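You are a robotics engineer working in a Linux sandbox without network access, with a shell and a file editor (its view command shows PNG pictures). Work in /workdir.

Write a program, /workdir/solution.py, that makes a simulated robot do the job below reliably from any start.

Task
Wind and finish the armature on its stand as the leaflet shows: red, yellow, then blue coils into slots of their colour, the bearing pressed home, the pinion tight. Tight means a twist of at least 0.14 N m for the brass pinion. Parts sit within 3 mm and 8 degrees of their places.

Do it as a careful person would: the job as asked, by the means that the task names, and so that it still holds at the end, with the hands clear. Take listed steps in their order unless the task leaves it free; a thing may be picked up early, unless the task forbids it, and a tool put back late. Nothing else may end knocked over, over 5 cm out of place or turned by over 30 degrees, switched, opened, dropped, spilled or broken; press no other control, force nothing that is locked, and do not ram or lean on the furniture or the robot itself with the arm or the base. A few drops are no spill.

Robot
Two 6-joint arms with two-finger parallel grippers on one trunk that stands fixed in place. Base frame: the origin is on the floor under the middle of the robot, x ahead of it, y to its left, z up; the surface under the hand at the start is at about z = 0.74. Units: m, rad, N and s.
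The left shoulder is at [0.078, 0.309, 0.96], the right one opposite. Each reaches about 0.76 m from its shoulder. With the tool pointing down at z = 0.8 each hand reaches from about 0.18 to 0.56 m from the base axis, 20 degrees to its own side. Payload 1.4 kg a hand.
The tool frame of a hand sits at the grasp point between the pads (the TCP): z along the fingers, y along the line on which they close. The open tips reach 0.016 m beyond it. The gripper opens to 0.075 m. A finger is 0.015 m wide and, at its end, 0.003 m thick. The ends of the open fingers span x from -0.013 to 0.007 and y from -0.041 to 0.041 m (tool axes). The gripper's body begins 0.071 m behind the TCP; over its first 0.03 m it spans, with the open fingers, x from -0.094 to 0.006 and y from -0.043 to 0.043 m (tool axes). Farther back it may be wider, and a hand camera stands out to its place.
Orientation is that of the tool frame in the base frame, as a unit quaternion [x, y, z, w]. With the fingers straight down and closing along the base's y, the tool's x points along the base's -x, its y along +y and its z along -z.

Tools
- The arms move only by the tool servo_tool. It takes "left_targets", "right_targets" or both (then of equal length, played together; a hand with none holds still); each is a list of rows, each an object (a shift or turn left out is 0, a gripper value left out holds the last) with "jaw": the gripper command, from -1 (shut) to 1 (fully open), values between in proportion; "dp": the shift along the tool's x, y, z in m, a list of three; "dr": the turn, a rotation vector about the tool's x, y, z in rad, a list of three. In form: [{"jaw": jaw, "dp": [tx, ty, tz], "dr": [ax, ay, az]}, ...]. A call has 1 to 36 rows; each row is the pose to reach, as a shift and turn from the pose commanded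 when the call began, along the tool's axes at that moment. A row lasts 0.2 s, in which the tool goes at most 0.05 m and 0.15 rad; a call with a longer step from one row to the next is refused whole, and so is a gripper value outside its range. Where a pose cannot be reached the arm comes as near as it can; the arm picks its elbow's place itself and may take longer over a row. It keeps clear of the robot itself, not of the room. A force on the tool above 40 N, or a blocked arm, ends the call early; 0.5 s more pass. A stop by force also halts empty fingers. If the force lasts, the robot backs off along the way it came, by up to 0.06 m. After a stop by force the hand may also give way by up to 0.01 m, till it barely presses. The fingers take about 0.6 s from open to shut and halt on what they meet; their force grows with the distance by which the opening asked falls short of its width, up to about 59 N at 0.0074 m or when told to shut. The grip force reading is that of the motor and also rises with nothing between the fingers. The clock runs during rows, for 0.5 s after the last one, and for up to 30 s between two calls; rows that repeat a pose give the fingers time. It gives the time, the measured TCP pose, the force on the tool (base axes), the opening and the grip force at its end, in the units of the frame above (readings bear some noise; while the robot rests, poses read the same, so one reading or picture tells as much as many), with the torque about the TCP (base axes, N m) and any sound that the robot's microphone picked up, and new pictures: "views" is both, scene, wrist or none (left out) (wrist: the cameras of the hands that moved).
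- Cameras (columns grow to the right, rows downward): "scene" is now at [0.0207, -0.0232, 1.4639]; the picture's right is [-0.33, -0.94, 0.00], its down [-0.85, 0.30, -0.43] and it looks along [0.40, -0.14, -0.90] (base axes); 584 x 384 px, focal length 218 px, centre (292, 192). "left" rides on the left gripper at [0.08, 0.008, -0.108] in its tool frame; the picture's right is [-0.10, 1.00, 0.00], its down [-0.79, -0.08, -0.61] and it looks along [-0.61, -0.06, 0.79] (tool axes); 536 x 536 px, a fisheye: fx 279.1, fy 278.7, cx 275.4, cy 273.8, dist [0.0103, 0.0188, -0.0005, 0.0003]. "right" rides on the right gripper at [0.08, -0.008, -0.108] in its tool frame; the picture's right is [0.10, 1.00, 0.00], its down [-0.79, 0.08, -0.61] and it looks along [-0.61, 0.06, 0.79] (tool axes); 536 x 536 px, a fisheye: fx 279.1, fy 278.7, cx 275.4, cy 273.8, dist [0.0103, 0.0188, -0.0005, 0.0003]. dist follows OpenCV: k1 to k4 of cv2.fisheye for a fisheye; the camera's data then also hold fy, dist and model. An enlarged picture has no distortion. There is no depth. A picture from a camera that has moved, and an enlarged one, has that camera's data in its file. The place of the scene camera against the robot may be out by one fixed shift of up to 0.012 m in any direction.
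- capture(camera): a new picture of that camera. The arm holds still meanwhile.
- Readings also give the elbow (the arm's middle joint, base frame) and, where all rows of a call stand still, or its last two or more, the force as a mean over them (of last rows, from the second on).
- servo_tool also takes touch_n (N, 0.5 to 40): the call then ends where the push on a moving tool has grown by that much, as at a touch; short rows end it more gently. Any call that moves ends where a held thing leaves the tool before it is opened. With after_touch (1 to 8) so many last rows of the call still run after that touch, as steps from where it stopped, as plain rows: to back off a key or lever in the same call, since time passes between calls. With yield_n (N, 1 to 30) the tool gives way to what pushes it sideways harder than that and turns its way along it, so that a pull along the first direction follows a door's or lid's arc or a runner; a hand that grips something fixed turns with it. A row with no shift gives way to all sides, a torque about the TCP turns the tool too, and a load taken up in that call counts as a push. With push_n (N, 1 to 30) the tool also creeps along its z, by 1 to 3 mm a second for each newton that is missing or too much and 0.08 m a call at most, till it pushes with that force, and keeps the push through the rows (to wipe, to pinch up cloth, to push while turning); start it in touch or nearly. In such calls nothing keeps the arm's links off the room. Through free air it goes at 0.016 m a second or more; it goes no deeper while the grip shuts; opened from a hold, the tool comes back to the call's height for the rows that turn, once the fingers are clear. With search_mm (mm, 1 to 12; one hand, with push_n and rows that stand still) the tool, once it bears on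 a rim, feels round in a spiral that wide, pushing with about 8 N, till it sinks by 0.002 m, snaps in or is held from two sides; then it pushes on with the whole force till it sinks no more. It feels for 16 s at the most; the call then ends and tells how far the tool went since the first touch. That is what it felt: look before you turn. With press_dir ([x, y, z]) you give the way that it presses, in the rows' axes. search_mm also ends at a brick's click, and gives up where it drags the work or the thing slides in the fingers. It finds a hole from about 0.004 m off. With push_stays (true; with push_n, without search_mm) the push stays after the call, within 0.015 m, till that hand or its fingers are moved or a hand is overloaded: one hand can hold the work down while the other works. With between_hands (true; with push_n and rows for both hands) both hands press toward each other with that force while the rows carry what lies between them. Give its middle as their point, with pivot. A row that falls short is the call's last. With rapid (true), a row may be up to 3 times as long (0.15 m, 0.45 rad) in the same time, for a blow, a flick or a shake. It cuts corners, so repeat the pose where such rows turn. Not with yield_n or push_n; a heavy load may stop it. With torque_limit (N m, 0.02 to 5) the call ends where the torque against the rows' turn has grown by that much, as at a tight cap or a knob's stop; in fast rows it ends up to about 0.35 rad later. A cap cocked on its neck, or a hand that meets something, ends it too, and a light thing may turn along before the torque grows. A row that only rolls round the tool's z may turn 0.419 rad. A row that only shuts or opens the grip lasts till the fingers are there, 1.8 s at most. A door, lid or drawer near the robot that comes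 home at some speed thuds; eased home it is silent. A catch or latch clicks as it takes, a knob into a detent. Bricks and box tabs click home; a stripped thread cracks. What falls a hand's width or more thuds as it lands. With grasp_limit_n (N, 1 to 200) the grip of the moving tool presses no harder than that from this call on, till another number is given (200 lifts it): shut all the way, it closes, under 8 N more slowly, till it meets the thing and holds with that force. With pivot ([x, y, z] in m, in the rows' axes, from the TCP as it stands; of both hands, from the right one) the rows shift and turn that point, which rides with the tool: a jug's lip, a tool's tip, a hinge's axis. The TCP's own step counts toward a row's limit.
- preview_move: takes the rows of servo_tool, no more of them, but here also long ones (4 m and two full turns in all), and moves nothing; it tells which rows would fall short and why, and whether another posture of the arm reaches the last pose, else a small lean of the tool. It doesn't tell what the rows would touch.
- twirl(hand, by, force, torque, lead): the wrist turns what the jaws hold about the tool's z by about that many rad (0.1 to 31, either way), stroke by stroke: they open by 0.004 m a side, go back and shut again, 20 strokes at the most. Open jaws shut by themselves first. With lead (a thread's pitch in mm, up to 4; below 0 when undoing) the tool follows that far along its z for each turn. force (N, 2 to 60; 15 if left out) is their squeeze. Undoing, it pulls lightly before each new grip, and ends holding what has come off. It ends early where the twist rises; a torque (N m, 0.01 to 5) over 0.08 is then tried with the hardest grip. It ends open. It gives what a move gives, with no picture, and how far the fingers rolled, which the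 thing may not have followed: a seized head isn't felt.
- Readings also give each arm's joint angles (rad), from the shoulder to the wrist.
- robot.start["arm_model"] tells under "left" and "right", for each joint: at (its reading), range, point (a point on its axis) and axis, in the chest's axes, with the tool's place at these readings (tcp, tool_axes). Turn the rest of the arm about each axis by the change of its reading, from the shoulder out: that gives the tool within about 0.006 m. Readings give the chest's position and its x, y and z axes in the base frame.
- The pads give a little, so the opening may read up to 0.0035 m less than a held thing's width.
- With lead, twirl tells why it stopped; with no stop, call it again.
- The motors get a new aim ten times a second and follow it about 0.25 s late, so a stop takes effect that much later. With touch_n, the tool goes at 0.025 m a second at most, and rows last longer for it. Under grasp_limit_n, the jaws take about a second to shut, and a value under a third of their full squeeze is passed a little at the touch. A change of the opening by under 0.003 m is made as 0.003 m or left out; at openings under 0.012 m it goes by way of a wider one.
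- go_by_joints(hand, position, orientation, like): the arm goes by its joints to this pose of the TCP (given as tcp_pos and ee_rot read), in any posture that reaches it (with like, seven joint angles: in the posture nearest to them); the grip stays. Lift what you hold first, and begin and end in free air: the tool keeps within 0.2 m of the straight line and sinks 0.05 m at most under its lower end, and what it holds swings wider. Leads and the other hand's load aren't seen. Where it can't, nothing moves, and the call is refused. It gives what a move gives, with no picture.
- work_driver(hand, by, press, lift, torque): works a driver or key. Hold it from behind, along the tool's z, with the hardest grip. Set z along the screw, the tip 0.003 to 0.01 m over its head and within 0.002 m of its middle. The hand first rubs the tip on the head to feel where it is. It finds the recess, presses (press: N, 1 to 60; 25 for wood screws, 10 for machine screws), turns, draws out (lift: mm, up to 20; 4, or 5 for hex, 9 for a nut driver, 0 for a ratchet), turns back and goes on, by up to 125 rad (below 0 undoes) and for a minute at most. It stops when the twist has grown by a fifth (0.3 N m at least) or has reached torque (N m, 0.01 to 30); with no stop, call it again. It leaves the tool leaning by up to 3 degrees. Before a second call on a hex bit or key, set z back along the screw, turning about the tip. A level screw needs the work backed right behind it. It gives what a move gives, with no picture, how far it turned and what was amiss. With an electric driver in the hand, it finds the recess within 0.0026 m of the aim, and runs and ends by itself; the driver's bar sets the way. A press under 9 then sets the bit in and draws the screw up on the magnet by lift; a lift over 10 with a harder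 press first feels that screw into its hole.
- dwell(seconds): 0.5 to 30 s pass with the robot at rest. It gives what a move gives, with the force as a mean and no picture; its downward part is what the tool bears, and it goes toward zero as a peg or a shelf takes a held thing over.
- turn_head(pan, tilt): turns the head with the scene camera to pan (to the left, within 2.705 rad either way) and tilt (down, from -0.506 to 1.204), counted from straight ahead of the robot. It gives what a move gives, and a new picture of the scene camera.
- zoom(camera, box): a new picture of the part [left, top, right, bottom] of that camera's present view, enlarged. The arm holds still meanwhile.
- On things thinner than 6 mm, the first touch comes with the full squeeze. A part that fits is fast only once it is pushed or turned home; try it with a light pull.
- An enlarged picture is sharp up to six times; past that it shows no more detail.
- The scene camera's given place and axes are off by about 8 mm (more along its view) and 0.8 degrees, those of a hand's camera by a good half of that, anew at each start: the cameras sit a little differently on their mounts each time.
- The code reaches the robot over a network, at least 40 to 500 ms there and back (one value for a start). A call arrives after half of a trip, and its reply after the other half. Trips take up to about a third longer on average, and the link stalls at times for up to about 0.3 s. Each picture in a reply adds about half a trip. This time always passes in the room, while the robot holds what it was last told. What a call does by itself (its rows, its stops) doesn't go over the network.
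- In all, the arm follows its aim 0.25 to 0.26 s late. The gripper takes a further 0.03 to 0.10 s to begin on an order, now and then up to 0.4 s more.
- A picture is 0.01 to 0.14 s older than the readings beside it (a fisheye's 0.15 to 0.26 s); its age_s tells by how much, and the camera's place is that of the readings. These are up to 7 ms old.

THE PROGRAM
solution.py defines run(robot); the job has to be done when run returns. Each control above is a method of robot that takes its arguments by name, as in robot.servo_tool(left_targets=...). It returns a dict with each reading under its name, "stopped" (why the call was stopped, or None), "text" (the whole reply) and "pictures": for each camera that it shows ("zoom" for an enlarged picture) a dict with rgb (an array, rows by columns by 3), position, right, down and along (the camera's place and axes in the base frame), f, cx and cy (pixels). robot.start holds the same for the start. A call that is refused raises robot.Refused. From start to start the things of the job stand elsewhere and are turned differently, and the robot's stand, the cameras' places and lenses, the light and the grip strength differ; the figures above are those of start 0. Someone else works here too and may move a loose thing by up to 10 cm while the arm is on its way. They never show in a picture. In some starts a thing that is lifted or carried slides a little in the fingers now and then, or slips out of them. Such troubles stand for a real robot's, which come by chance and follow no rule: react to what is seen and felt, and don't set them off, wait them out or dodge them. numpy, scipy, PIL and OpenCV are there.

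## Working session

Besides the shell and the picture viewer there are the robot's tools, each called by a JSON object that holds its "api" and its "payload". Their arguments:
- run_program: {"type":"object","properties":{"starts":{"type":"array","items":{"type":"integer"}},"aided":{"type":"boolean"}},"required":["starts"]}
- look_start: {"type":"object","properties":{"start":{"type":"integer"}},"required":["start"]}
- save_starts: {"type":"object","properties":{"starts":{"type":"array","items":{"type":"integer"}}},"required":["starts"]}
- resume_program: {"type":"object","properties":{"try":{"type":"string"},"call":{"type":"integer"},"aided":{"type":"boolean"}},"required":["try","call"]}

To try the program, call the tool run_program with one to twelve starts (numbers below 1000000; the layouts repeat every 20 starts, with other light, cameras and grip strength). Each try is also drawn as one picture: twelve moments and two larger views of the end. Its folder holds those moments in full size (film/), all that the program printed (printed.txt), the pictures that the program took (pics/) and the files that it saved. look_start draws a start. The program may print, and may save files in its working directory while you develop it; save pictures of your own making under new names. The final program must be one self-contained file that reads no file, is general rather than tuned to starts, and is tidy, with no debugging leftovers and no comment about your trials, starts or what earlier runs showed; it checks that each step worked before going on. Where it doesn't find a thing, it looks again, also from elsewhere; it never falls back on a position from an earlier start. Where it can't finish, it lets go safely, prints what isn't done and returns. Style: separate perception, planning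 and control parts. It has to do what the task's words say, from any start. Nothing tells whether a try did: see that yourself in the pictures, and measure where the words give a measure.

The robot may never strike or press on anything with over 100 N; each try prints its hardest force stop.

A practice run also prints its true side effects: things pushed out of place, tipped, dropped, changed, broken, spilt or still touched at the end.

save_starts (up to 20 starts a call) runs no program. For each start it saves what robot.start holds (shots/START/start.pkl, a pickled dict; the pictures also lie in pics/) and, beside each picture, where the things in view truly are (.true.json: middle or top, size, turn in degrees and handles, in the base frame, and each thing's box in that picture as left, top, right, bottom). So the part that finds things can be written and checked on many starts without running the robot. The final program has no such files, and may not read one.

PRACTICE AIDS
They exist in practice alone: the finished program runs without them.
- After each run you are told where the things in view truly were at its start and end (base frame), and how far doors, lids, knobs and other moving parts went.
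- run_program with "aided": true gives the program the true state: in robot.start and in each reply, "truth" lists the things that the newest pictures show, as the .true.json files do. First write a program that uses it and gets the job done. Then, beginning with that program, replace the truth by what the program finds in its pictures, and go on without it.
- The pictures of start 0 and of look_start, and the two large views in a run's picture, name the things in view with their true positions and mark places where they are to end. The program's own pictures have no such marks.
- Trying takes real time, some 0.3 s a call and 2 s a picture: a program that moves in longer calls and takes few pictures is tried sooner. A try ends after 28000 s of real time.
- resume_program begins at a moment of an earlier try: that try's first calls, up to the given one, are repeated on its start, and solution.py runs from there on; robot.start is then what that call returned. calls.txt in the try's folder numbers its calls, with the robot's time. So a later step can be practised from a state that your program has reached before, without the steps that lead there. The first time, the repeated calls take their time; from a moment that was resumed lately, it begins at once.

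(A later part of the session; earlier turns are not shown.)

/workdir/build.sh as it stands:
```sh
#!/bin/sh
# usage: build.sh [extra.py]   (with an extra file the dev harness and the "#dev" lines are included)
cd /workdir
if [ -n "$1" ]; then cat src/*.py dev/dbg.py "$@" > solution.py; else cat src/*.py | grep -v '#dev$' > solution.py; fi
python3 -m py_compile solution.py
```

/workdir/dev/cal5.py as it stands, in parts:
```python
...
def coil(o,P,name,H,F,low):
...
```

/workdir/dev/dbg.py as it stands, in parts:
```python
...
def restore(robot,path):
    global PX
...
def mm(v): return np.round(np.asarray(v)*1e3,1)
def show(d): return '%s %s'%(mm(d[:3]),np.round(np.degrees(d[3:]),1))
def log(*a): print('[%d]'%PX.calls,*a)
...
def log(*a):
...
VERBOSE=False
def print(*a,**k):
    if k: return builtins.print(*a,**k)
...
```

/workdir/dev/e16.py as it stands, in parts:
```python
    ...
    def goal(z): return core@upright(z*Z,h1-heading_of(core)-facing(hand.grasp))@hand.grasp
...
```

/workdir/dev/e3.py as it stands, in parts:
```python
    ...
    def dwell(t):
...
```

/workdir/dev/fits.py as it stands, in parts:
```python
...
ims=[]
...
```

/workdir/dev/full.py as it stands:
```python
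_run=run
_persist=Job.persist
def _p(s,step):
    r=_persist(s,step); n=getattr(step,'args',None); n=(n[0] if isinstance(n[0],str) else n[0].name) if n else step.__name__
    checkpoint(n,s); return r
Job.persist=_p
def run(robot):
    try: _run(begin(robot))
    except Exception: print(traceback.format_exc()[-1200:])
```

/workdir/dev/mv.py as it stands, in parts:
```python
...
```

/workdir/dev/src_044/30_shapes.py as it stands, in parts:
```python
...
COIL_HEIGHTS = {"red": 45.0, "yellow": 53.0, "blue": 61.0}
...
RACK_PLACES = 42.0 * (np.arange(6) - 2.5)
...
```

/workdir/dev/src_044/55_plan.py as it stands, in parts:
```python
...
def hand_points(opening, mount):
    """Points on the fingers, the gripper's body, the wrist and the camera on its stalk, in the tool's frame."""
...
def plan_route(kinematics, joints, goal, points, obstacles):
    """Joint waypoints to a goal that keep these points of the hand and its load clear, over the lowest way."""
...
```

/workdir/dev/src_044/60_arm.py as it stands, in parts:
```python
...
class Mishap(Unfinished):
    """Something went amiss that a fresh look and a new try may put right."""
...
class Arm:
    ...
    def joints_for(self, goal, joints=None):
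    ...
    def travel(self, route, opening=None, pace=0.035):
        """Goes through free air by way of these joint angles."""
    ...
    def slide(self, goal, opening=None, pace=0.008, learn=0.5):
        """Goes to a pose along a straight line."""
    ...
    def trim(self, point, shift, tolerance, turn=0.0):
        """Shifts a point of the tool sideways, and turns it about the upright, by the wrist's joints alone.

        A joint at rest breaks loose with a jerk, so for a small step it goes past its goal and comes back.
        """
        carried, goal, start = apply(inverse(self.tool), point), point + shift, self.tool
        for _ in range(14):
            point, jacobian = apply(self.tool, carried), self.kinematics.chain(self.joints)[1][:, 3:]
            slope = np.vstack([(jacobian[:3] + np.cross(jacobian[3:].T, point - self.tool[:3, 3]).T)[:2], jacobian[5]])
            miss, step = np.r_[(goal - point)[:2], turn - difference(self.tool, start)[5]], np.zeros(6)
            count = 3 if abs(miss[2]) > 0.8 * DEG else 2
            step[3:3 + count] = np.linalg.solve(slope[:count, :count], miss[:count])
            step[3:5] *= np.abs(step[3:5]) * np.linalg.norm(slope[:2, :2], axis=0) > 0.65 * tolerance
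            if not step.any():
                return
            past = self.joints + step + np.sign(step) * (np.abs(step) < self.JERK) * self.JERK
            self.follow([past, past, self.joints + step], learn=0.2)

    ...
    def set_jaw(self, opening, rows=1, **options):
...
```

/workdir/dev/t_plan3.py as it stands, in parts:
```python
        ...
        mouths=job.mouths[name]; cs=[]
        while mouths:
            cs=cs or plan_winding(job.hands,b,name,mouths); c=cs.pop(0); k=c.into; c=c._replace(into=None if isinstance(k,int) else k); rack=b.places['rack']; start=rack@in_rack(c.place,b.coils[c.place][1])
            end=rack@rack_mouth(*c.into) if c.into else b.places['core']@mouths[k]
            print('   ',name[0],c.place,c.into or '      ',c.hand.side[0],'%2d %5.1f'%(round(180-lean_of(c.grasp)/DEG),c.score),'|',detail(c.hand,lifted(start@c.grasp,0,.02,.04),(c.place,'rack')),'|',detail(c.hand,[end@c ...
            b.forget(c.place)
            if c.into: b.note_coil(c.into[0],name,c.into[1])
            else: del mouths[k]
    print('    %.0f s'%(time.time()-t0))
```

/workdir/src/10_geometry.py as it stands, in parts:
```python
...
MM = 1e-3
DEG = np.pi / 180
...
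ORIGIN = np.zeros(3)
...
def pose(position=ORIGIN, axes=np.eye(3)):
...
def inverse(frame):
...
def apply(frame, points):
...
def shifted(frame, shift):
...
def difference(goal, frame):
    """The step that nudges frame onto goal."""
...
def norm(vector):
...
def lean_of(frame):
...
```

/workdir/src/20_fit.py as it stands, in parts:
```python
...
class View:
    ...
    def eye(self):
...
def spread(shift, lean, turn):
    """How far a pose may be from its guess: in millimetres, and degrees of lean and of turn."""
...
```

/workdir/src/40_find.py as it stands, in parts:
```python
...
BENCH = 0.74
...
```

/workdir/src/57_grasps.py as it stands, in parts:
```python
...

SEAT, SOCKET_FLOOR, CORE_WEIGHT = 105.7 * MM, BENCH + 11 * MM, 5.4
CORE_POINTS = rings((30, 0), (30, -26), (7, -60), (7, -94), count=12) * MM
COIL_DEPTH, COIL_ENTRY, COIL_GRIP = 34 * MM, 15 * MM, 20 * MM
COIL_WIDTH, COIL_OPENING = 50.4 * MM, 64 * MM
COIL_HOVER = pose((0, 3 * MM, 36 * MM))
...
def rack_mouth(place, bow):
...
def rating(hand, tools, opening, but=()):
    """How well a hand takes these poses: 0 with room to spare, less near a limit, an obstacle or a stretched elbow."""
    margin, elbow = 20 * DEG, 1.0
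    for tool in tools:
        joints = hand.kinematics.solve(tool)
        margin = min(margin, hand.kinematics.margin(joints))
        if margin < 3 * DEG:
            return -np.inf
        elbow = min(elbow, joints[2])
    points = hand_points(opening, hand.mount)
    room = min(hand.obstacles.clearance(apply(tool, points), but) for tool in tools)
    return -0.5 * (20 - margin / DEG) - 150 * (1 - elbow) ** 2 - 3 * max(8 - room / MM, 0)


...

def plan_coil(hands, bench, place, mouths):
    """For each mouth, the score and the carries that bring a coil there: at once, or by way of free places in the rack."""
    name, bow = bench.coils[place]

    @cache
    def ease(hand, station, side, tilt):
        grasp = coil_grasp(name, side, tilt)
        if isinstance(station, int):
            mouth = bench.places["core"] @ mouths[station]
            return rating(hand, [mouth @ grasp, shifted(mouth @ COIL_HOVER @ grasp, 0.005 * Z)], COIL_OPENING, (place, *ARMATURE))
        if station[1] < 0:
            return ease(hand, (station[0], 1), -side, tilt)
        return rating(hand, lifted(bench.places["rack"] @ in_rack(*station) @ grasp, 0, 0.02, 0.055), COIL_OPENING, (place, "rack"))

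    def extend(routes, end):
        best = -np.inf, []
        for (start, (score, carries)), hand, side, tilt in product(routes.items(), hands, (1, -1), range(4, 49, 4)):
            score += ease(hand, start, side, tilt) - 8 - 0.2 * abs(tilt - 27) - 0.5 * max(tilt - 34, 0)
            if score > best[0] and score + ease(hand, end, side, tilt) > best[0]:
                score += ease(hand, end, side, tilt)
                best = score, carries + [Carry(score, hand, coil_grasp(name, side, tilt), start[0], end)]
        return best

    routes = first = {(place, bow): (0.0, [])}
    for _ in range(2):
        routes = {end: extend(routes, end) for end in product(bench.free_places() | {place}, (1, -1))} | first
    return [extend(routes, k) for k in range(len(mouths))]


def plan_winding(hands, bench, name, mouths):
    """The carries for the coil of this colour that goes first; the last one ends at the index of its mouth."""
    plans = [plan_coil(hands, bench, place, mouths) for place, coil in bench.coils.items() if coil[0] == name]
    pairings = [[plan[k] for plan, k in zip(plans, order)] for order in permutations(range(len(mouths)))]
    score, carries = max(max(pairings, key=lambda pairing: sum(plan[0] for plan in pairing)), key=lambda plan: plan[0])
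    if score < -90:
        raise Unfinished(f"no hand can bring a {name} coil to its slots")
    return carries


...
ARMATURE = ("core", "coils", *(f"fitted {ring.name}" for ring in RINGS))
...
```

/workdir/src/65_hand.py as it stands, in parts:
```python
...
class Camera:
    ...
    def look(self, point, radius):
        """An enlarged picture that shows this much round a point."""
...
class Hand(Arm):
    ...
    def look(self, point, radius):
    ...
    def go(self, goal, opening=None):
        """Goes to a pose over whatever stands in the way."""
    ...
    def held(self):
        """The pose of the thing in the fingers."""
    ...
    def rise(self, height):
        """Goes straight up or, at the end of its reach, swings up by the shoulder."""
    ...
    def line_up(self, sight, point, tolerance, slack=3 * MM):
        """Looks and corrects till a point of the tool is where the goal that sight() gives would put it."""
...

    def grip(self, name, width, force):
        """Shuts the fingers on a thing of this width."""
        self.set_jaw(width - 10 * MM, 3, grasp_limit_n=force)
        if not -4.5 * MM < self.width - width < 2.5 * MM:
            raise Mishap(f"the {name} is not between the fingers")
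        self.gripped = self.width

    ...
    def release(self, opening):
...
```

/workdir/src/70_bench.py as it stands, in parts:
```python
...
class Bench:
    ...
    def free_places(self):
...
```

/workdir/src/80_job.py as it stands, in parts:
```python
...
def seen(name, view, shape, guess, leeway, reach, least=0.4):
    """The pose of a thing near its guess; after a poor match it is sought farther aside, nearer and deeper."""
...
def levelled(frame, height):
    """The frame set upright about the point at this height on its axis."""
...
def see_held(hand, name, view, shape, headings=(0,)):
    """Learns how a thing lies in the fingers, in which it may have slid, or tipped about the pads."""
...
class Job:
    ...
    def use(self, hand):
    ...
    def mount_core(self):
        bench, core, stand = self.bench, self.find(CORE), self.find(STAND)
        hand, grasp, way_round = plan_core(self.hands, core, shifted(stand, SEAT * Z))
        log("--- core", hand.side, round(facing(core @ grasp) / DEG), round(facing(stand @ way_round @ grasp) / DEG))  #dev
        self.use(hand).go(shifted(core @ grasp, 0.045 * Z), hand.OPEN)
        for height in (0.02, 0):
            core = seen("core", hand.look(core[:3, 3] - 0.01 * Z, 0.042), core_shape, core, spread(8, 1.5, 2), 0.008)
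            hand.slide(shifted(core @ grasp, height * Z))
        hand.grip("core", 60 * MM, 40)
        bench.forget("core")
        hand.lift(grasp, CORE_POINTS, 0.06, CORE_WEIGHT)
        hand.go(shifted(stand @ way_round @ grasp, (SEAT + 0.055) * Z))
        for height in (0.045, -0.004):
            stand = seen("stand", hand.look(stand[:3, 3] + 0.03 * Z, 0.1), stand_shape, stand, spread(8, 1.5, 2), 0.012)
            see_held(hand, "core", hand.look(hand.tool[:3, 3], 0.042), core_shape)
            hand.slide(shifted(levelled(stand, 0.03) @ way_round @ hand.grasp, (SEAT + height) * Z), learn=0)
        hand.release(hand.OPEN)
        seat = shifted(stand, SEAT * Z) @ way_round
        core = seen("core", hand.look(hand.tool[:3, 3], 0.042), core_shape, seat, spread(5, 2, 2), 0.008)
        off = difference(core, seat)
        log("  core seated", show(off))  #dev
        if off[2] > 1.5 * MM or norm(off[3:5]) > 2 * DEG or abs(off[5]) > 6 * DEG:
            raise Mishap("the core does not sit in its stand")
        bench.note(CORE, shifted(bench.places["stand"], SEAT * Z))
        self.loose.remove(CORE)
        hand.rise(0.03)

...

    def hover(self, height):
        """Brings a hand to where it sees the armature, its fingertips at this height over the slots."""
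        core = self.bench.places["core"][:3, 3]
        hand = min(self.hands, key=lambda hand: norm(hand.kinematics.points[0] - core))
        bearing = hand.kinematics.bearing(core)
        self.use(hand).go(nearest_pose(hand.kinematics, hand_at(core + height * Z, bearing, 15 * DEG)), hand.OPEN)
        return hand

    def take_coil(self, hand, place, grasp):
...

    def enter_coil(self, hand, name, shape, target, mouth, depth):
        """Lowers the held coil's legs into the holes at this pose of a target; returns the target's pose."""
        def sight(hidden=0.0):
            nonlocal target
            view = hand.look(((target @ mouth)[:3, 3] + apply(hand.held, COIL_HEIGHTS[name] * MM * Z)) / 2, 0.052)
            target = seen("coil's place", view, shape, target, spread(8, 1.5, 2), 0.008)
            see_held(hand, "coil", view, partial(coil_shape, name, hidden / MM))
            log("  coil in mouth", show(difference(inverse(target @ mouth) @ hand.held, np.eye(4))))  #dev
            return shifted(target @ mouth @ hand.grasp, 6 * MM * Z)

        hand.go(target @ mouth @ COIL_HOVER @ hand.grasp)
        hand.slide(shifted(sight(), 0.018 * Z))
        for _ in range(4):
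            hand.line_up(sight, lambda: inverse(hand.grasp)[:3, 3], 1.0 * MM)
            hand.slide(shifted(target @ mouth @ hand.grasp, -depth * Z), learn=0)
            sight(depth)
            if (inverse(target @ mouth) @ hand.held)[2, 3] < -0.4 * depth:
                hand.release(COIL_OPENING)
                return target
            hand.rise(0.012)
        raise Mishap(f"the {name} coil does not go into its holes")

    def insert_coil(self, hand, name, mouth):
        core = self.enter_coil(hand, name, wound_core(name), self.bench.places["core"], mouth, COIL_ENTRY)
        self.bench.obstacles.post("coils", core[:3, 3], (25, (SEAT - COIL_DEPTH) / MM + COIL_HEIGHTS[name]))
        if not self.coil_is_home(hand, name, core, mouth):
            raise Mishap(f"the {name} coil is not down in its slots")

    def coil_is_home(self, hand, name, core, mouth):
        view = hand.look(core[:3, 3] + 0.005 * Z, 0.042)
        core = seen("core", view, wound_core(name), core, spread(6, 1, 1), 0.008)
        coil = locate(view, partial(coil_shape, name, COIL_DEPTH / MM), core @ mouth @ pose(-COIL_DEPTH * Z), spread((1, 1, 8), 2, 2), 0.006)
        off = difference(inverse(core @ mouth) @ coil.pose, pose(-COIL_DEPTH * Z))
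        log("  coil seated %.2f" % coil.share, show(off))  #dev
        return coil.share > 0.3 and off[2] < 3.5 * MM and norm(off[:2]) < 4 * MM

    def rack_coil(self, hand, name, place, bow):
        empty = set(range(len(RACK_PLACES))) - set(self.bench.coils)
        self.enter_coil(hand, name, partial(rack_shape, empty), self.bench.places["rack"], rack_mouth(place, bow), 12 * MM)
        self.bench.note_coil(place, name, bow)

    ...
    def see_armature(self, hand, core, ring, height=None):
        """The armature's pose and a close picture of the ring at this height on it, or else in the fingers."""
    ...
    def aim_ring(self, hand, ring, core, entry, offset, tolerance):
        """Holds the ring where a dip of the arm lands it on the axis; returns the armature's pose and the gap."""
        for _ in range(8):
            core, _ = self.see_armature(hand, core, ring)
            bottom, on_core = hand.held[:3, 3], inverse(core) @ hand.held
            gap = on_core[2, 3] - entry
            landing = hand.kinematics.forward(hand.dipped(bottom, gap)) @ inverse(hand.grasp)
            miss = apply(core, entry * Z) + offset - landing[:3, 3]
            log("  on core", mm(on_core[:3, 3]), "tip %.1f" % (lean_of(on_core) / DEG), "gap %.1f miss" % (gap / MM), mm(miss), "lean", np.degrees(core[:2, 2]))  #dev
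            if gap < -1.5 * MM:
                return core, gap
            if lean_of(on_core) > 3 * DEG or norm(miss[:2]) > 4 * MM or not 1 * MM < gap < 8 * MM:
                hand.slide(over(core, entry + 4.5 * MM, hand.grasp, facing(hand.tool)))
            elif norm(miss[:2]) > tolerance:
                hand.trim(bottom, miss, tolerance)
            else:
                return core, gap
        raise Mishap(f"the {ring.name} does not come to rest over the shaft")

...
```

```bash
cd /workdir && python3 - <<'E'
def sub(path,old,new,count=1):
    s=open(path).read(); assert s.count(old)>=1,(path,old); open(path,'w').write(s.replace(old,new,count))
def between(path,a,b,new):
    s=open(path).read(); i=s.index(a); j=s.index(b,i); open(path,'w').write(s[:i]+new+s[j:])
P='src/57_grasps.py'
sub(P,"    return -0.5 * (20 - margin / DEG) - 150","    return -0.5 * (20 - margin / DEG) - 1.5 * max(9 - margin / DEG, 0) - 150")
sub(P,'def plan_coil(hands, bench, place, mouths):','def plan_coil(hands, bench, place, gone, mouths):')
sub(P,'COIL_OPENING, (place, *ARMATURE))','COIL_OPENING, (*gone, *ARMATURE))')
sub(P,'COIL_OPENING, (place, "rack"))','COIL_OPENING, (*gone, "rack"))')
sub(P,'bench.free_places() | {place}','bench.free_places() | gone')
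between(P,'    plans = [plan_coil(hands','    if score < -90','''    places, options = {place for place, coil in bench.coils.items() if coil[0] == name}, []
    for place in places:
        later = [plan_coil(hands, bench, other, places, mouths) for other in places - {place}]
        for k, (score, carries) in enumerate(plan_coil(hands, bench, place, {place}, mouths)):
            options.append((score + sum(max(plans[k - 1][0], -100) for plans in later), score, carries))
    _, score, carries = max(options, key=lambda option: option[0])
''')
# trim: give up when the hand strays
sub('src/60_arm.py','''            if not step.any():
                return
''','''            if not step.any() or abs(goal[2] - point[2]) > 5 * MM or norm(miss[:2]) > 6 * MM:
                return
''')
sub('src/60_arm.py','''        for _ in range(14):
            point, jacobian''','''        for _ in range(8):
            point, jacobian''')
J='src/80_job.py'
sub(J,'''            elif norm(miss[:2]) > tolerance:
                hand.trim(bottom, miss, tolerance)
''','''            elif norm(miss[:2]) > tolerance * max(1, attempt / 2.5):
                hand.trim(bottom, miss, tolerance)
''')
sub(J,'''        for _ in range(8):
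            core, _ = self.see_armature(hand, core, ring)
            bottom''','''        for attempt in range(10):
            core, _ = self.see_armature(hand, core, ring)
            bottom''')
sub(J,'coil.share > 0.3 and','coil.share > 0.24 and')
sub('src/65_hand.py','''    def grip(self, name, width, force):''','''    def insert(self, name, sight, end, depth, tolerance):
        """Lowers the held thing's end, a point in its own frame, this deep into a hole.

        sight(hidden) gives the tool's pose for that end at the hole's mouth, while so much of the thing is hidden.
        """
        def above():
            nonlocal mouth
            mouth = sight(0.0)
            return shifted(mouth, 6 * MM * Z)

        mouth = sight(0.0)
        self.slide(shifted(mouth, 0.02 * Z))
        for _ in range(4):
            self.line_up(above, lambda: apply(inverse(self.grasp), end), tolerance)
            self.slide(shifted(mouth, -depth * Z), learn=0)
            if (sight(depth) - self.tool)[2, 3] > 0.55 * depth:
                return
            self.rise(0.014)
        raise Mishap(f"the {name} does not go in")

    def grip(self, name, width, force):''')
between(J,'''        hand.go(shifted(stand @ way_round @ grasp, (SEAT + 0.055) * Z))''','''        seat = shifted(stand, SEAT * Z) @ way_round''','''        hand.go(shifted(stand @ way_round @ grasp, (SEAT + 0.055) * Z))

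        def sight(hidden):
            nonlocal stand
            stand = seen("stand", hand.look(stand[:3, 3] + 0.03 * Z, 0.1), stand_shape, stand, spread(8, 1.5, 2), 0.012)
            see_held(hand, "core", hand.look(hand.tool[:3, 3], 0.042), core_shape)
            log("  core over stand", show(difference(inverse(stand @ way_round) @ hand.held, pose(SEAT * Z))))  #dev
            return shifted(levelled(stand, 0.03) @ way_round @ hand.grasp, (SEAT + SOCKET_DEPTH) * Z)

        hand.insert("core", sight, CORE_END, 0.016, 1.3 * MM)
        hand.slide(shifted(sight(0.016), -(SOCKET_DEPTH + 0.004) * Z), learn=0)
        if (sight(SOCKET_DEPTH) - hand.tool)[2, 3] < SOCKET_DEPTH - 8 * MM:
            raise Mishap("the core does not go down in its stand")
        hand.release(hand.OPEN)
''')
sub(P,'''SEAT, SOCKET_FLOOR, CORE_WEIGHT = 105.7 * MM, BENCH + 11 * MM, 5.4
''','''SEAT, SOCKET_FLOOR, SOCKET_DEPTH = 105.7 * MM, BENCH + 11 * MM, 31 * MM
CORE_END, CORE_WEIGHT = -94.7 * MM * Z, 5.4
''')
between(J,'''        while mouths:
            carry, k''','''    def hover''','''        while mouths:
            for carry in plan_winding(self.hands, self.bench, name, mouths):
                log("---", name, carry.place, carry.into, carry.hand.side, round(180 - lean_of(carry.grasp) / DEG), "%.1f" % carry.score)  #dev
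                hand = self.use(carry.hand)
                self.take_coil(hand, carry.place, carry.grasp)
                if isinstance(carry.into, int):
                    self.insert_coil(hand, name, mouths[carry.into])
                    del mouths[carry.into]
                else:
                    self.rack_coil(hand, name, *carry.into)
                hand.rise(0.03)

''')
between(J,'''        def sight(hidden=0.0):
            nonlocal target''','''    def insert_coil''','''        def sight(hidden):
            nonlocal target
            view = hand.look(((target @ mouth)[:3, 3] + apply(hand.held, COIL_HEIGHTS[name] * MM * Z)) / 2, 0.052)
            target = seen("coil's place", view, shape, target, spread(8, 1.5, 2), 0.008)
            see_held(hand, "coil", view, partial(coil_shape, name, hidden / MM))
            log("  coil in mouth", show(difference(inverse(target @ mouth) @ hand.held, np.eye(4))))  #dev
            return target @ mouth @ hand.grasp

        hand.go(target @ mouth @ COIL_HOVER @ hand.grasp)
        hand.insert(f"{name} coil", sight, ORIGIN, depth, tolerance)
        hand.release(COIL_OPENING)
        return target

''')
sub(J,'def enter_coil(self, hand, name, shape, target, mouth, depth):','def enter_coil(self, hand, name, shape, target, mouth, depth, tolerance):')
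sub(J,'mouth, COIL_ENTRY)','mouth, COIL_ENTRY, 1.0 * MM)')
sub(J,'''        empty = set(range(len(RACK_PLACES))) - set(self.bench.coils)
        self.enter_coil(hand, name, partial(rack_shape, empty), self.bench.places["rack"], rack_mouth(place, bow), 12 * MM)
''','''        shape = partial(rack_shape, self.bench.free_places())
        self.enter_coil(hand, name, shape, self.bench.places["rack"], rack_mouth(place, bow), 12 * MM, 1.2 * MM)
''')
E
python3 dev/t_plan3.py 045_start3 9 | awk '/^start/{printf "\n%s",$0;next} / s$/{printf " %s",$0;next} {printf " |"; for(i=1;i<=NF;i++) if($i!="|"&&$i!="q3") printf " %s",$i}' | sed 's/J[1-5] [0-9]* //g; s/ r[0-9][0-9][0-9]*//g; s/, /,/g'; grep -h "coil in mouth" runs/045*/log.txt | awk '{gsub(/[\[\]]/," "); if ($7<-3) print $7}' | sort -n | awk '{a[NR]=$1} END{print a[1],a[int(NR/2)],a[NR-5],a[NR-2],a[NR-1],a[NR],NR}'
```

```text
start30 | r 0 r 28 -9.9 0.95 r 8 1.58 | r 1 l 36 -11.8 1.47 0.95 | y 2 r 44 -18.0 0.94 1.88 | y 3 (1,-1) l 4 -20.8 J6 8 1.40 0.92 | y 1 r 36 -33.9 0.93 1.78 | b 4 l 32 -9.0 1.50 1.07 | b 5 (2,-1) l 4 -13.0 J6 19 1.47 1.09 | b 2 l 36 -23.8 1.49 1.09     16 s
start31 | r 0 r 32 -9.0 1.04 1.68 | r 1 l 36 -13.2 1.44 0.92 | y 2 (0,1) l 28 -8.2 1.40 1.21 | y 0 r 32 -17.3 1.02 1.62 | y 3 (1,-1) l 8 -17.2 J6 10 1.33 0.96 | y 1 r 40 -30.8 1.03 1.86 | b 4 l 32 -9.0 1.46 1.04 | b 5 l 32 -21.5 J6 8 1.28 0.87     15 s
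start32 | r 0 r 44 -17.8 1.12 r 8 1.85 | r 1 l 36 -20.5 1.37 0.81 | y 2 (0,1) l 28 -8.2 1.34 1.13 | y 0 r 44 -26.0 1.11 r 8 1.78 | y 3 (1,-1) l 12 -17.3 J6 9 1.22 0.95 | y 1 r 44 -40.4 0.92 r 7 1.84 | b 4 l 32 -10.6 1.40 0.93 | b 5 l 36 -21.8 J6 7 1.17 0.96     16 s
start33 | r 0 l 36 -27.7 1.25 0.73 | r 1 r 40 -13.6 1.02 r 9 1.83 | y 2 r 48 -19.2 1.01 1.93 | y 3 (1,-1) l 16 -14.7 J6 11 1.12 0.97 | y 1 r 40 -28.4 1.00 r 9 1.83 | b 4 l 36 -10.8 J6 30 1.39 1.07 | b 5 l 36 -22.3 1.11 0.90     16 s
start34 | r 0 r 40 -15.4 1.11 r 7 1.80 | r 1 l 40 -42.0 1.30 r 2 0.81 | y 2 r 48 -22.2 0.91 1.90 | y 3 (2,-1) l 12 -17.1 1.08 0.95 | y 2 r 48 -39.3 0.91 1.96 | b 4 l 36 -11.0 1.31 0.98 | b 5 (3,-1) l 16 -13.0 1.20 1.11 | b 3 l 40 -26.6 1.33 1.00     17 s
start35 | r 0 r 40 -15.1 1.15 r 8 1.81 | r 1 l 36 -13.4 1.46 0.91 | y 2 r 48 -20.2 0.96 1.91 | y 3 (0,-1) l 16 -17.0 J6 8 1.26 0.96 | y 0 r 32 -31.7 0.93 r 7 1.64 | b 4 l 32 -9.0 J6 34 1.48 1.04 | b 5 l 36 -18.0 J6 8 1.26 1.06     16 s
start36 | r 0 l 36 -45.4 1.14 0.61 | r 1 r 36 -11.9 0.96 r 9 1.77 | y 2 r 44 -17.8 0.95 1.88 | y 3 (2,-1) l 12 -19.2 J6 10 1.05 0.92 | y 2 r 44 -37.0 0.95 1.94 | b 4 l 36 -11.1 1.29 0.98 | b 5 (3,-1) l 20 -13.8 1.15 1.13 | b 3 l 40 -27.5 1.32 1.00     17 s
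start37 | r 0 r 36 -13.2 1.03 r 7 1.72 | r 1 l 36 -14.2 1.45 0.90 | y 2 (0,1) l 28 -8.2 1.42 1.22 | y 0 r 36 -21.4 1.01 r 7 1.66 | y 3 (0,-1) l 16 -17.1 J6 8 1.26 0.96 | y 0 r 36 -30.3 1.01 r 7 1.73 | b 4 l 32 -9.0 J6 34 1.48 1.03 | b 5 l 36 -18.1 J6 8 1.26 1.05     16 s
start38 | r 0 r 28 -10.3 0.94 r 8 1.57 | r 1 l 36 -19.2 1.39 0.82 | y 2 (0,1) l 28 -8.2 1.36 1.15 | y 0 r 32 -17.2 1.03 r 9 1.62 | y 3 (0,-1) l 20 -20.1 J6 7 1.13 0.95 | y 0 r 32 -29.1 1.03 r 9 1.69 | b 4 l 32 -9.8 1.43 0.96 | b 5 l 36 -18.3 J6 8 1.19 0.98     16 s-21.3 -14.6 -11.1 -10.1 -9.3 -8.4 84
```

```bash
cd /workdir && ./build.sh dev/full.py
```

```text
(no output)
```

{"api": "run_program", "payload": {"starts": [30,39,36,43]}}

```text
start 30: the program ran to its end; ended at 1204 s after 601 calls; force stops 0; side effects: none; picture: runs/046_start30/film.png
truly, at the start (base frame, m): unwound core middle [0.53, -0.26, 0.828], turned -70.0 degrees; red sleeved coil middle [0.495, 0.038, 0.768], turned 0.0 degrees; red sleeved coil middle [0.495, 0.08, 0.768], turned 0.0 degrees; yellow sleeved coil middle [0.495, 0.122, 0.772], turned 0.0 degrees; yellow sleeved coil middle [0.495, 0.164, 0.772], turned 0.0 degrees; blue sleeved coil middle [0.495, 0.206, 0.776], turned 0.0 degrees; blue sleeved coil middle [0.495, 0.248, 0.776], turned 0.0 degrees; binding band middle [0.58, -0.379, 0.746], turned -107.0 degrees; shaft collar middle [0.339, -0.178, 0.744], turned -84.0 degrees; cooling fan middle [0.345, -0.312, 0.745], turned -93.0 degrees; ball bearing middle [0.451, -0.388, 0.744], turned -116.0 degrees; brass pinion middle [0.459, -0.444, 0.749], turned -66.0 degrees; leaflet middle [0.766, -0.164, 0.873], turned -90.0 degrees
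truly, at the end (base frame, m): unwound core middle [0.455, -0.1, 0.833], turned -92.0 degrees; red sleeved coil middle [0.463, -0.101, 0.834], turned -92.0 degrees; red sleeved coil middle [0.446, -0.1, 0.834], turned 88.0 degrees; yellow sleeved coil middle [0.459, -0.093, 0.838], turned -32.0 degrees; binding band middle [0.455, -0.1, 0.852], turned -74.0 degrees; shaft collar middle [0.454, -0.1, 0.879], turned -83.0 degrees; cooling fan middle [0.454, -0.1, 0.887], turned -65.0 degrees; ball bearing middle [0.454, -0.1, 0.897], turned -82.0 degrees; brass pinion middle [0.454, -0.1, 0.91], turned -22.0 degrees
[393] trying again: the bearing is not seen where it should be
[447]    [447] heard snap

start 39: the program ran to its end; ended at 1140 s after 589 calls; force stops 0; side effects: none; picture: runs/046_start39/film.png
truly, at the start (base frame, m): unwound core middle [0.53, -0.26, 0.828], turned -70.0 degrees; red sleeved coil middle [0.495, 0.038, 0.768], turned 0.0 degrees; red sleeved coil middle [0.495, 0.08, 0.768], turned 0.0 degrees; yellow sleeved coil middle [0.495, 0.122, 0.772], turned 0.0 degrees; yellow sleeved coil middle [0.495, 0.164, 0.772], turned 0.0 degrees; blue sleeved coil middle [0.495, 0.206, 0.776], turned 0.0 degrees; blue sleeved coil middle [0.495, 0.248, 0.776], turned 0.0 degrees; binding band middle [0.489, -0.416, 0.746], turned -91.0 degrees; shaft collar middle [0.562, -0.103, 0.744], turned -55.0 degrees; cooling fan middle [0.391, -0.322, 0.745], turned -115.0 degrees; ball bearing middle [0.423, -0.401, 0.744], turned -59.0 degrees; brass pinion middle [0.626, -0.369, 0.749], turned -78.0 degrees; leaflet middle [0.707, -0.051, 0.873], turned -93.0 degrees
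truly, at the end (base frame, m): unwound core middle [0.455, -0.099, 0.833], turned -92.0 degrees; red sleeved coil middle [0.447, -0.099, 0.834], turned 88.0 degrees; red sleeved coil middle [0.463, -0.099, 0.834], turned -92.0 degrees; yellow sleeved coil middle [0.459, -0.092, 0.838], turned -33.0 degrees; yellow sleeved coil middle [0.45, -0.106, 0.838], turned 148.0 degrees; binding band middle [0.456, -0.099, 0.852], turned -41.0 degrees; shaft collar middle [0.455, -0.099, 0.879], turned -51.0 degrees; cooling fan middle [0.455, -0.099, 0.887], turned -87.0 degrees; ball bearing middle [0.455, -0.099, 0.897], turned -20.0 degrees; brass pinion middle [0.455, -0.099, 0.91], turned -40.0 degrees
[230] trying again: the band is not seen where it should be
[433]    [433] heard snap

start 36: the program ran to its end; ended at 347 s after 197 calls; force stops 0; side effects: none; picture: runs/046_start36/film.png
truly, at the start (base frame, m): unwound core middle [0.53, -0.26, 0.828], turned -70.0 degrees; red sleeved coil middle [0.495, 0.038, 0.768], turned 0.0 degrees; red sleeved coil middle [0.495, 0.08, 0.768], turned 0.0 degrees; yellow sleeved coil middle [0.495, 0.122, 0.772], turned 0.0 degrees; yellow sleeved coil middle [0.495, 0.164, 0.772], turned 0.0 degrees; blue sleeved coil middle [0.495, 0.206, 0.776], turned 0.0 degrees; blue sleeved coil middle [0.495, 0.248, 0.776], turned 0.0 degrees; binding band middle [0.466, -0.391, 0.746], turned -114.0 degrees; shaft collar middle [0.304, -0.099, 0.744], turned -90.0 degrees; cooling fan middle [0.453, -0.28, 0.745], turned -94.0 degrees; ball bearing middle [0.378, -0.274, 0.744], turned -100.0 degrees; brass pinion middle [0.388, -0.401, 0.749], turned -57.0 degrees
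truly, at the end (base frame, m): unwound core middle [0.455, -0.1, 0.832], turned -90.0 degrees; red sleeved coil middle [0.446, -0.101, 0.834], turned 90.0 degrees; red sleeved coil middle [0.463, -0.1, 0.834], turned -90.0 degrees; yellow sleeved coil middle [0.589, -0.037, 0.743], turned -53.0 degrees; yellow sleeved coil middle [0.459, -0.093, 0.838], turned -30.0 degrees; blue sleeved coil middle [0.495, 0.206, 0.776], turned 0.0 degrees; blue sleeved coil middle [0.495, 0.248, 0.776], turned 0.0 degrees; binding band middle [0.466, -0.391, 0.746], turned -114.0 degrees; shaft collar middle [0.304, -0.099, 0.744], turned -90.0 degrees; cooling fan middle [0.453, -0.28, 0.745], turned -94.0 degrees; ball bearing middle [0.378, -0.274, 0.744], turned -100.0 degrees; brass pinion middle [0.388, -0.401, 0.749], turned -57.0 degrees
[112]    [112] STOPPED stopped in row 13 (right hand): the held thing left the tool; the commanded pose is now the measured one
[112] trying again: stopped in row 13 (right hand): the held thing left the tool; the commanded pose is now the measured one
[193] stopped, since max() iterable argument is empty; not done: the yellow coils, the blue coils, the band, the collar, the fan, the bearing, the pinion

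start 43: the program ran to its end; ended at 1064 s after 499 calls; force stops 0; side effects: none; picture: runs/046_start43/film.png
truly, at the start (base frame, m): unwound core middle [0.53, -0.26, 0.828], turned -70.0 degrees; red sleeved coil middle [0.495, 0.038, 0.768], turned 0.0 degrees; red sleeved coil middle [0.495, 0.08, 0.768], turned 0.0 degrees; yellow sleeved coil middle [0.495, 0.122, 0.772], turned 0.0 degrees; yellow sleeved coil middle [0.495, 0.164, 0.772], turned 0.0 degrees; blue sleeved coil middle [0.495, 0.206, 0.776], turned 0.0 degrees; blue sleeved coil middle [0.495, 0.248, 0.776], turned 0.0 degrees; binding band middle [0.549, -0.379, 0.746], turned -127.0 degrees; shaft collar middle [0.322, -0.123, 0.744], turned -88.0 degrees; cooling fan middle [0.375, -0.262, 0.745], turned -71.0 degrees; ball bearing middle [0.364, -0.346, 0.744], turned -111.0 degrees; brass pinion middle [0.625, -0.439, 0.749], turned -65.0 degrees
truly, at the end (base frame, m): unwound core middle [0.455, -0.1, 0.833], turned -92.0 degrees; red sleeved coil middle [0.447, -0.1, 0.834], turned 87.0 degrees; red sleeved coil middle [0.464, -0.1, 0.834], turned -93.0 degrees; yellow sleeved coil middle [0.459, -0.092, 0.838], turned -32.0 degrees; yellow sleeved coil middle [0.451, -0.107, 0.838], turned 147.0 degrees; blue sleeved coil middle [0.452, -0.092, 0.842], turned 28.0 degrees; blue sleeved coil middle [0.46, -0.107, 0.842], turned -152.0 degrees; binding band middle [0.456, -0.099, 0.852], turned -93.0 degrees; shaft collar middle [0.456, -0.099, 0.879], turned -96.0 degrees; cooling fan middle [0.456, -0.099, 0.887], turned -52.0 degrees; ball bearing middle [0.456, -0.099, 0.897], turned -78.0 degrees; brass pinion middle [0.456, -0.099,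 0.91], turned -22.0 degrees
[360]    [360] heard snap
```

```bash
cd /workdir && sed -n '/^\[10[0-9]\]/,/^\[112\] try/p' runs/046_start36/log.txt | cut -c1-140 | tail -6; sed -n '/^\[109\]/,/^\[113\]/p' runs/046_start36/replies.txt | grep -v "^left\|chest\|head \|torque\|elbow\|allow a turn" | cut -c1-200 | paste -sd' ' | sed 's/\[1[0-9][0-9]\] /\n&/g' | cut -c1-420; python3 dev/mv.py 046_start36 105 113; echo;  sed -n '/^\[104\]/,/^\[107\]/p' runs/040_start11/replies.txt | grep -v "^left\|chest\|head \|torque\|elbow\|allow a turn" | cut -c1-200 | paste -sd' ' | sed 's/\[1[0-9][0-9]\] /\n&/g' | cut -c1-420; python3 dev/mv.py 040_start11 100 107
```

```text
[102] --- yellow 2 0 right 44 -17.8
[107]   at coil [-0.2 -0.1  0.6] [-0.2  0.  -0. ] dq [ 2.6 -4.7 -9.4  4.8  7.9  5.7] F [-1.1  0.8 -0.7] w 64.2
[111]   in hand 0.82 [-0.4 -0.4  0.3] [-1.5  1.1  4.9]
[111]   coil in mouth [ 3.1  0.6 38.3] [-2.1 -0.2  4.7]
[112]    [112] STOPPED stopped in row 13 (right hand): the held thing left the tool; the commanded pose is now the measured one
[112] trying again: stopped in row 13 (right hand): the held thing left the tool; the commanded pose is now the measured one

[109] servo_tool {'right_targets': 9} clock: 192.9 right_tcp_pos: [0.4922, 0.1204, 0.8293] right_ee_rot: [-0.654, 0.655, 0.254, 0.281] right_force: [-3.3, -3.5, -2.0] right_width: 0.0501 right_finger_force: 18.5 right_joint angles: [0.667, 1.08, 0.0, 0.902, 0.583, 1.016, -0.733] 
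[110] servo_tool {'right_targets': 25} clock: 198.7 right_tcp_pos: [0.4553, -0.0989, 0.9375] right_ee_rot: [-0.465, 0.794, 0.184, 0.347] right_force: [0.2, -1.1, -0.1] right_width: 0.0501 right_finger_force: 17.7 right_joint angles: [0.349, 0.232, 0.0, 1.883, 0.339, 1.107, -0.543] 
[111] zoom {'camera': 'right', 'box': [181, 103, 377, 300]} 2.29 times; it has an f, cx and cy of its own 
[112] servo_tool {'right_targets': 13} clock: 202.3 right_tcp_pos: [0.4513, -0.0985, 0.9216] right_ee_rot: [-0.427, 0.805, 0.181, 0.371] right_force: [1.5, 0.1, -0.8] right_width: 0.0429 right_finger_force: 0.2 right_joint angles: [0.358, 0.204, 0.0, 2.016, 0.162, 1.143, -0.445] stopped in row 13 (right hand): the held thing left the tool; the commanded pose is now the measured one 
[113] servo_tool {'right_targets': 1}
105 r 5 to [488.  117.5 806.8] step [ -1.8  10.6 -18.9] miss [1.  1.3 0.9] dq [ 24  63 -54  -4  33  31] eq [  2  -2   3 -10   5   2] q3 0.92
107 r 3 to [487.6 118.  794.7] step [ -1.4  -0.7 -13. ] miss [ 0.2  0.1 -0.6] dq [ -2  19  15 -26  -9  -1] eq [-1 -1  6 -8 -3  0] q3 0.94
109 r 6 to [488.  118.5 824.3] step [-0. -0. 30.] miss [-0.6 -0.3 -2.3] dq [  0 -37 -49  86   0   0] eq [  0  -3  16 -14   0   0] q3 0.90
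110 r 22 to [448.7 -97.3 927.3] step [ -38.7 -215.5  105.3] miss [-0.8 -0.6  1.6] dq [-318 -843  979 -248   92  193] eq [-1 -6  1  4 -1 -3] q3 1.88
112 r 10 to [443.4 -97.7 910.2] step [ -4.4   0.3 -18.6] miss [0.7 0.1 2.3] dq [  10  -24  135 -178   37   98] eq [-1 -4 -2  1 -1  0] q3 2.02


[104] servo_tool {'right_targets': 3, 'grasp_limit_n': 20} clock: 236.6 right_tcp_pos: [0.4922, 0.1124, 0.7987] right_ee_rot: [-0.653, 0.665, 0.259, 0.252] right_force: [-4.2, -2.2, 0.0] right_mean force: [-3.57, -2.54, -0.48] right_width: 0.0506 right_finger_force: 16.0 right_joint angles: [0.654, 1.169, 0.0, 0.831, 0.635, 1.004, -0.749] 
[105] servo_tool {'right_targets': 9} clock: 239.3 right_tcp_pos: [0.4879, 0.1095, 0.8158] right_ee_rot: [-0.652, 0.67, 0.261, 0.24] right_force: [10.9, 6.9, 0.1] right_width: 0.0507 right_finger_force: 16.8 right_joint angles: [0.654, 1.152, 0.0, 0.789, 0.723, 1.004, -0.747] 
[106] servo_tool {'right_targets': 27} clock: 245.1 right_tcp_pos: [0.4625, -0.0835, 0.9416] right_ee_rot: [-0.48, 0.797, 0.195, 0.311] right_force: [1.9, 0.1, -0.1] right_width: 0.0418 right_finger_force: 0.1 right_joint angles: [0.374, 0.328, 0.0, 1.707, 0.497, 1.1, -0.56] heard: thud stopped in row 21 (right hand): the held thing left the tool; the commanded pose is now the measured one 
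[107] servo_tool {'right_targets': 1}
101 r 5 to [510.9 115.1 805.3] step [  9.6   2.2 -19.9] miss [-0.1  1.2  1. ] dq [ -1  81 -85   7  23   5] eq [ 1 -1  0 -3 -2  2] q3 0.77
103 r 4 to [510.9 114.5 793.4] step [  0.1  -1.8 -12.9] miss [-1.2 -2.1 -5. ] dq [ -5  -1  57 -62  -8   4] eq [-2  9 -2  6  1  1] q3 0.83
105 r 6 to [509.7 112.  818.3] step [-0. -0. 30.] miss [ -4.4  -3.1 -12.7] dq [  0 -33 -56  89   0   0] eq [ 0 15 13 -2  0  2] q3 0.79
106 r 24 to [467.3 -96.6 927.9] step [ -38.1 -205.5  122.3] miss [11.5 13.5  4.3] dq [-300 -884 1019 -273  101  207] eq [  19   61 -100   48   -4  -20] q3 1.71
```

```bash
cd /workdir && cat > dev/t.py <<'E'
import glob,re,numpy as np
S={}
for d in sorted(glob.glob('/workdir/runs/04[0456]_*')):
    cur=None; big=[]
    for l in open(d+'/log.txt'):
        m=re.search(r'--- (red|yellow|blue) .* (left|right) (\d+) ',l)
        if m: cur=(m[1],m[2][0],int(m[3])); first=True
        elif '---' in l: cur=(l.split()[2],'',0); first=True
        m=re.search(r'^\[(\d+)\].*in hand ([\d.]+) \[(.*?)\] \[(.*?)\]',l)
        if m and cur:
            t=np.array(m[3].split(),float); r=np.array(m[4].split(),float)
            if first and cur[2]: S.setdefault(cur[2],[]).append(abs(r[2]))
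            if np.abs(t).max()>2 or (np.abs(r[:2]).max()>4) or (cur[2] and abs(r[2])>2.5): big.append('%s%s%d@%s%s %s %s'%(cur[0][:3],cur[1],cur[2],m[1],'*' if first else '',t.round(0).astype(int),r.round(0).astype(int)))
            first=False
        if 'left the tool' in l and 'trying' in l: big.append('DROP %s'%(cur,))
    if big: print(d[-11:],' | '.join(big).replace('  ',' ')[:420])
for k in sorted(S): print(k,len(S[k]),'%.1f %.1f'%(np.median(S[k]),max(S[k])),end='; ')
E
python3 dev/t.py; python3 dev/fits.py 046_start36 106-111 2 520
```

```text
040_start10 redr28@56* [1 0 3] [0 2 0] | yelr40@98* [ 0 0 -2] [-2 1 1]
040_start11 redr28@55* [-3 0 -5] [0 1 0] | DROP ('yellow', 'r', 40)
040_start13 yelr40@106* [-3 -1 -4] [-1 4 -2] | yelr40@108 [ 0 0 -3] [1 0 2] | yelr40@161* [1 1 2] [ 0 -1 0]
040_start14 yelr40@111* [0 0 4] [-2 1 2] | yelr40@153* [ 0 0 -2] [0 0 0] | blul12@210* [ 0 3 -1] [2 0 0]
/040_start3 redr32@55* [3 0 1] [0 0 0] | yelr40@100* [-2 -1 -2] [-1 3 0]
/040_start4 yelr40@99* [ 0 0 -4] [-1 1 1] | yelr40@139* [ 0 0 -3] [0 0 0] | blul32@159* [ 0 0 -1] [ 0 0 -5] | DROP ('pinion', '', 0)
/040_start5 yelr40@156* [-1 0 -3] [0 1 0]
/040_start6 redr28@55* [-2 0 -4] [0 1 1] | yelr40@144* [ 0 0 -3] [0 0 0]
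/040_start7 redr32@56* [-2 0 -4] [ 1 -1 0] | yelr40@151* [ 0 0 -3] [0 0 0] | blul32@171* [ 0 0 -1] [ 0 0 -4]
/040_start8 yelr40@101* [1 2 4] [-1 0 0] | yelr40@141* [ 0 1 -3] [0 0 0]
/040_start9 cor0@38* [-2 0 -2] [0 0 0] | redr28@55* [-4 0 -2] [0 1 1] | blul32@201* [ 1 1 -3] [ 2 -1 0]
044_start17 redl36@81* [ 2 0 -2] [ 0 -1 0] | blul32@196* [ 0 0 -2] [0 0 0]
044_start20 redl36@77* [ 1 0 -2] [ 1 -1 0]
044_start21 blul32@184* [ 0 0 -2] [ 0 0 -5] | ban0@232 [ 0 0 -5] [-1 3 0]
044_start23 redr36@56* [1 0 2] [0 0 1] | yelr36@124* [0 1 0] [0 0 6] | yell8@144* [ 0 -1 2] [-1 0 -4] | yelr36@167* [ 0 -1 -3] [0 0 0]
044_start24 redr36@55* [ 0 0 -3] [0 1 0] | yelr28@152* [-1 -1 -2] [0 0 0] | blul32@174* [ 1 -2 -2] [0 0 0]
044_start26 redr36@55* [ 0 0 -2] [0 0 0]
044_start27 yelr32@145* [0 0 2] [0 0 0]
045_start29 yelr44@110* [0 1 0] [-3 2 4] | blul32@179* [ 0 -2 -2] [-2 0 0] | blul32@204* [0 0 2] [1 0 0]
045_start30 cor0@38* [-1 0 -3] [0 0 0] | redr28@59* [ 0 0 -3] [0 0 0]
045_start31 yelr44@100* [ 0 1 -2] [0 0 1]
045_start32 redr44@81* [ 5 0 -1] [ 1 -4 1] | yelr44@133* [ 1 3 -2] [ 5 -2 2]
045_start36 yelr44@106* [0 0 1] [-2 1 5] | yelr44@112 [0 0 0] [ 0 0 -3] | yell12@126* [0 0 2] [1 0 0]
045_start37 redr36@80* [0 0 3] [0 2 0] | blul32@213* [ 0 -1 -1] [ 1 0 -4]
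045_start39 cor0@37* [ 0 0 -2] [0 0 3]
046_start30 cor0@38* [ 0 0 -2] [0 0 0]
046_start36 yelr44@111* [0 0 0] [-2 1 5] | DROP ('yellow', 'r', 44) | yelr36@171* [ 0 0 -3] [0 1 0]
046_start43 redr36@93* [0 0 2] [0 0 0] | yelr48@116* [1 1 2] [-2 1 2] | yelr48@169* [-1 -1 -2] [-1 1 0] | blul36@189* [ 0 0 -3] [0 0 0]
4 12 0.1 0.6; 8 14 0.2 4.5; 12 14 0.2 0.3; 16 4 0.2 0.3; 20 2 0.2 0.3; 28 28 0.2 0.6; 32 61 0.2 4.9; 36 74 0.2 5.8; 40 43 0.3 2.2; 44 12 0.9 5.0; 48 4 1.0 1.6; 3 (1040, 1040, 3)
```

View /workdir/view/a.png

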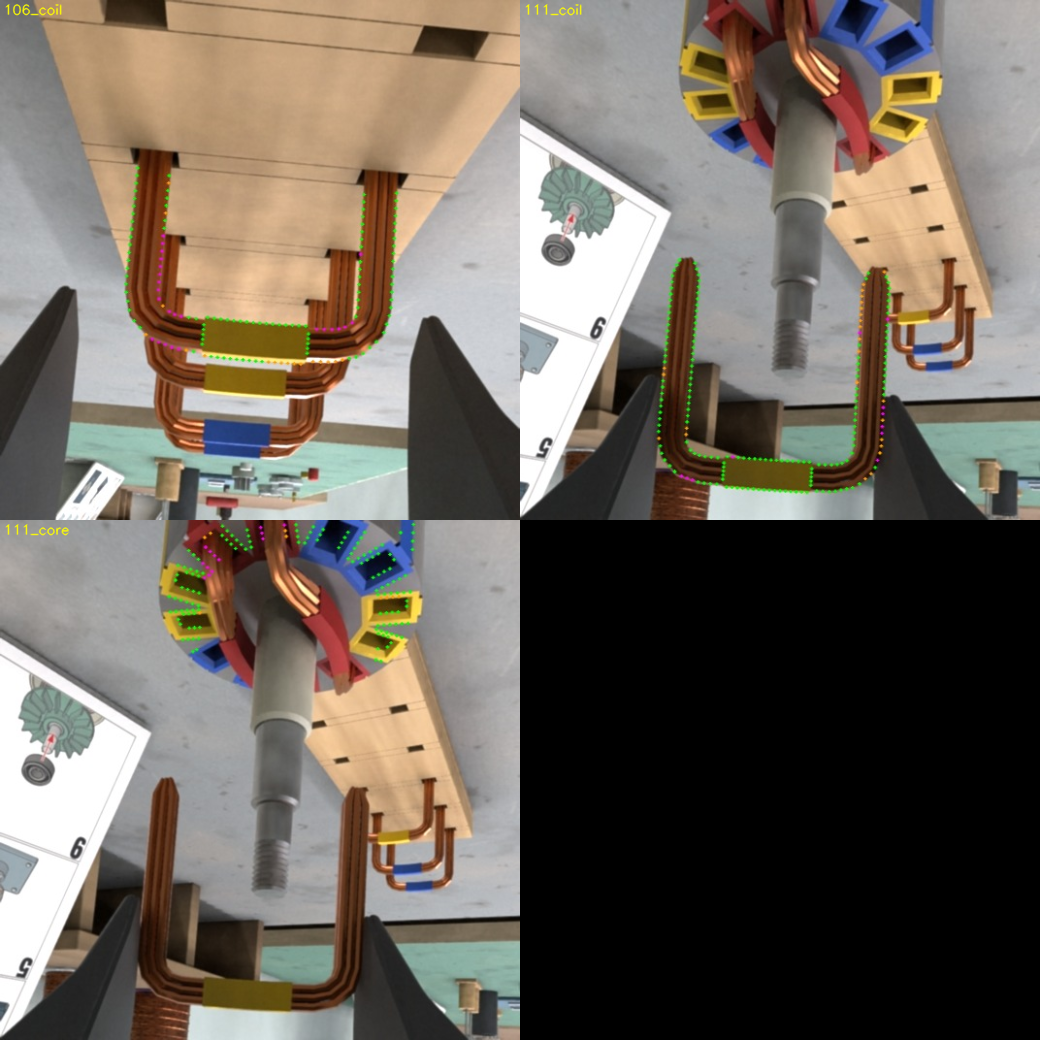

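```bash
cd /workdir && cat > dev/e33.py <<'E'
def run(robot):
    global VERBOSE; VERBOSE=True
    job=restore(robot,'/workdir/runs/046_start36/ck_red.pkl')
    for h in job.hands: h.set_jaw(None)
    name='yellow'; mouths=job.mouths[name]
    c=plan_winding(job.hands,job.bench,name,mouths)[0]; hand=job.use(c.hand)
    def peek(tag,low=0.0):
        view=hand.look(apply(hand.held,0.025*Z),0.045); see_held(hand,'coil',view,partial(coil_shape,name,low))
        log(tag,show(difference(inverse(c.grasp)@c.grasp@c.grasp@inverse(hand.grasp),np.eye(4))),'w %.1f f %.1f'%(hand.width*1e3,hand.reply['right_finger_force']),mm(hand.held[:3,3]))
    def lift(grasp,load,height,weight=0.0):
        hand.grasp,hand.load,hand.source=grasp,load,hand.tool
        peek('gripped',18.0); hand.rise(height); peek('lifted')
    hand.lift=lift
    job.take_coil(hand,c.place,c.grasp)
    goal=job.bench.places['core']@mouths[c.into]@COIL_HOVER@hand.grasp
    points=np.vstack([hand_points(hand.width,hand.mount),apply(inverse(hand.grasp),hand.load)])
    route=plan_route(hand.kinematics,hand.joints,hand.joints_for(goal),points,hand.obstacles)
    for q in route:
        hand.travel([q]); peek('leg')
    for k in range(3):
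        hand.robot.dwell(seconds=10); peek('wait')
    hand.slide(shifted(hand.tool,-0.012*Z)); peek('down')
E
./build.sh dev/e33.py; grep checkpoint runs/046_start36/log.txt
```

```text
[29] == checkpoint prepare call 29
[57] == checkpoint mount_core call 57
[102] == checkpoint red call 102
```

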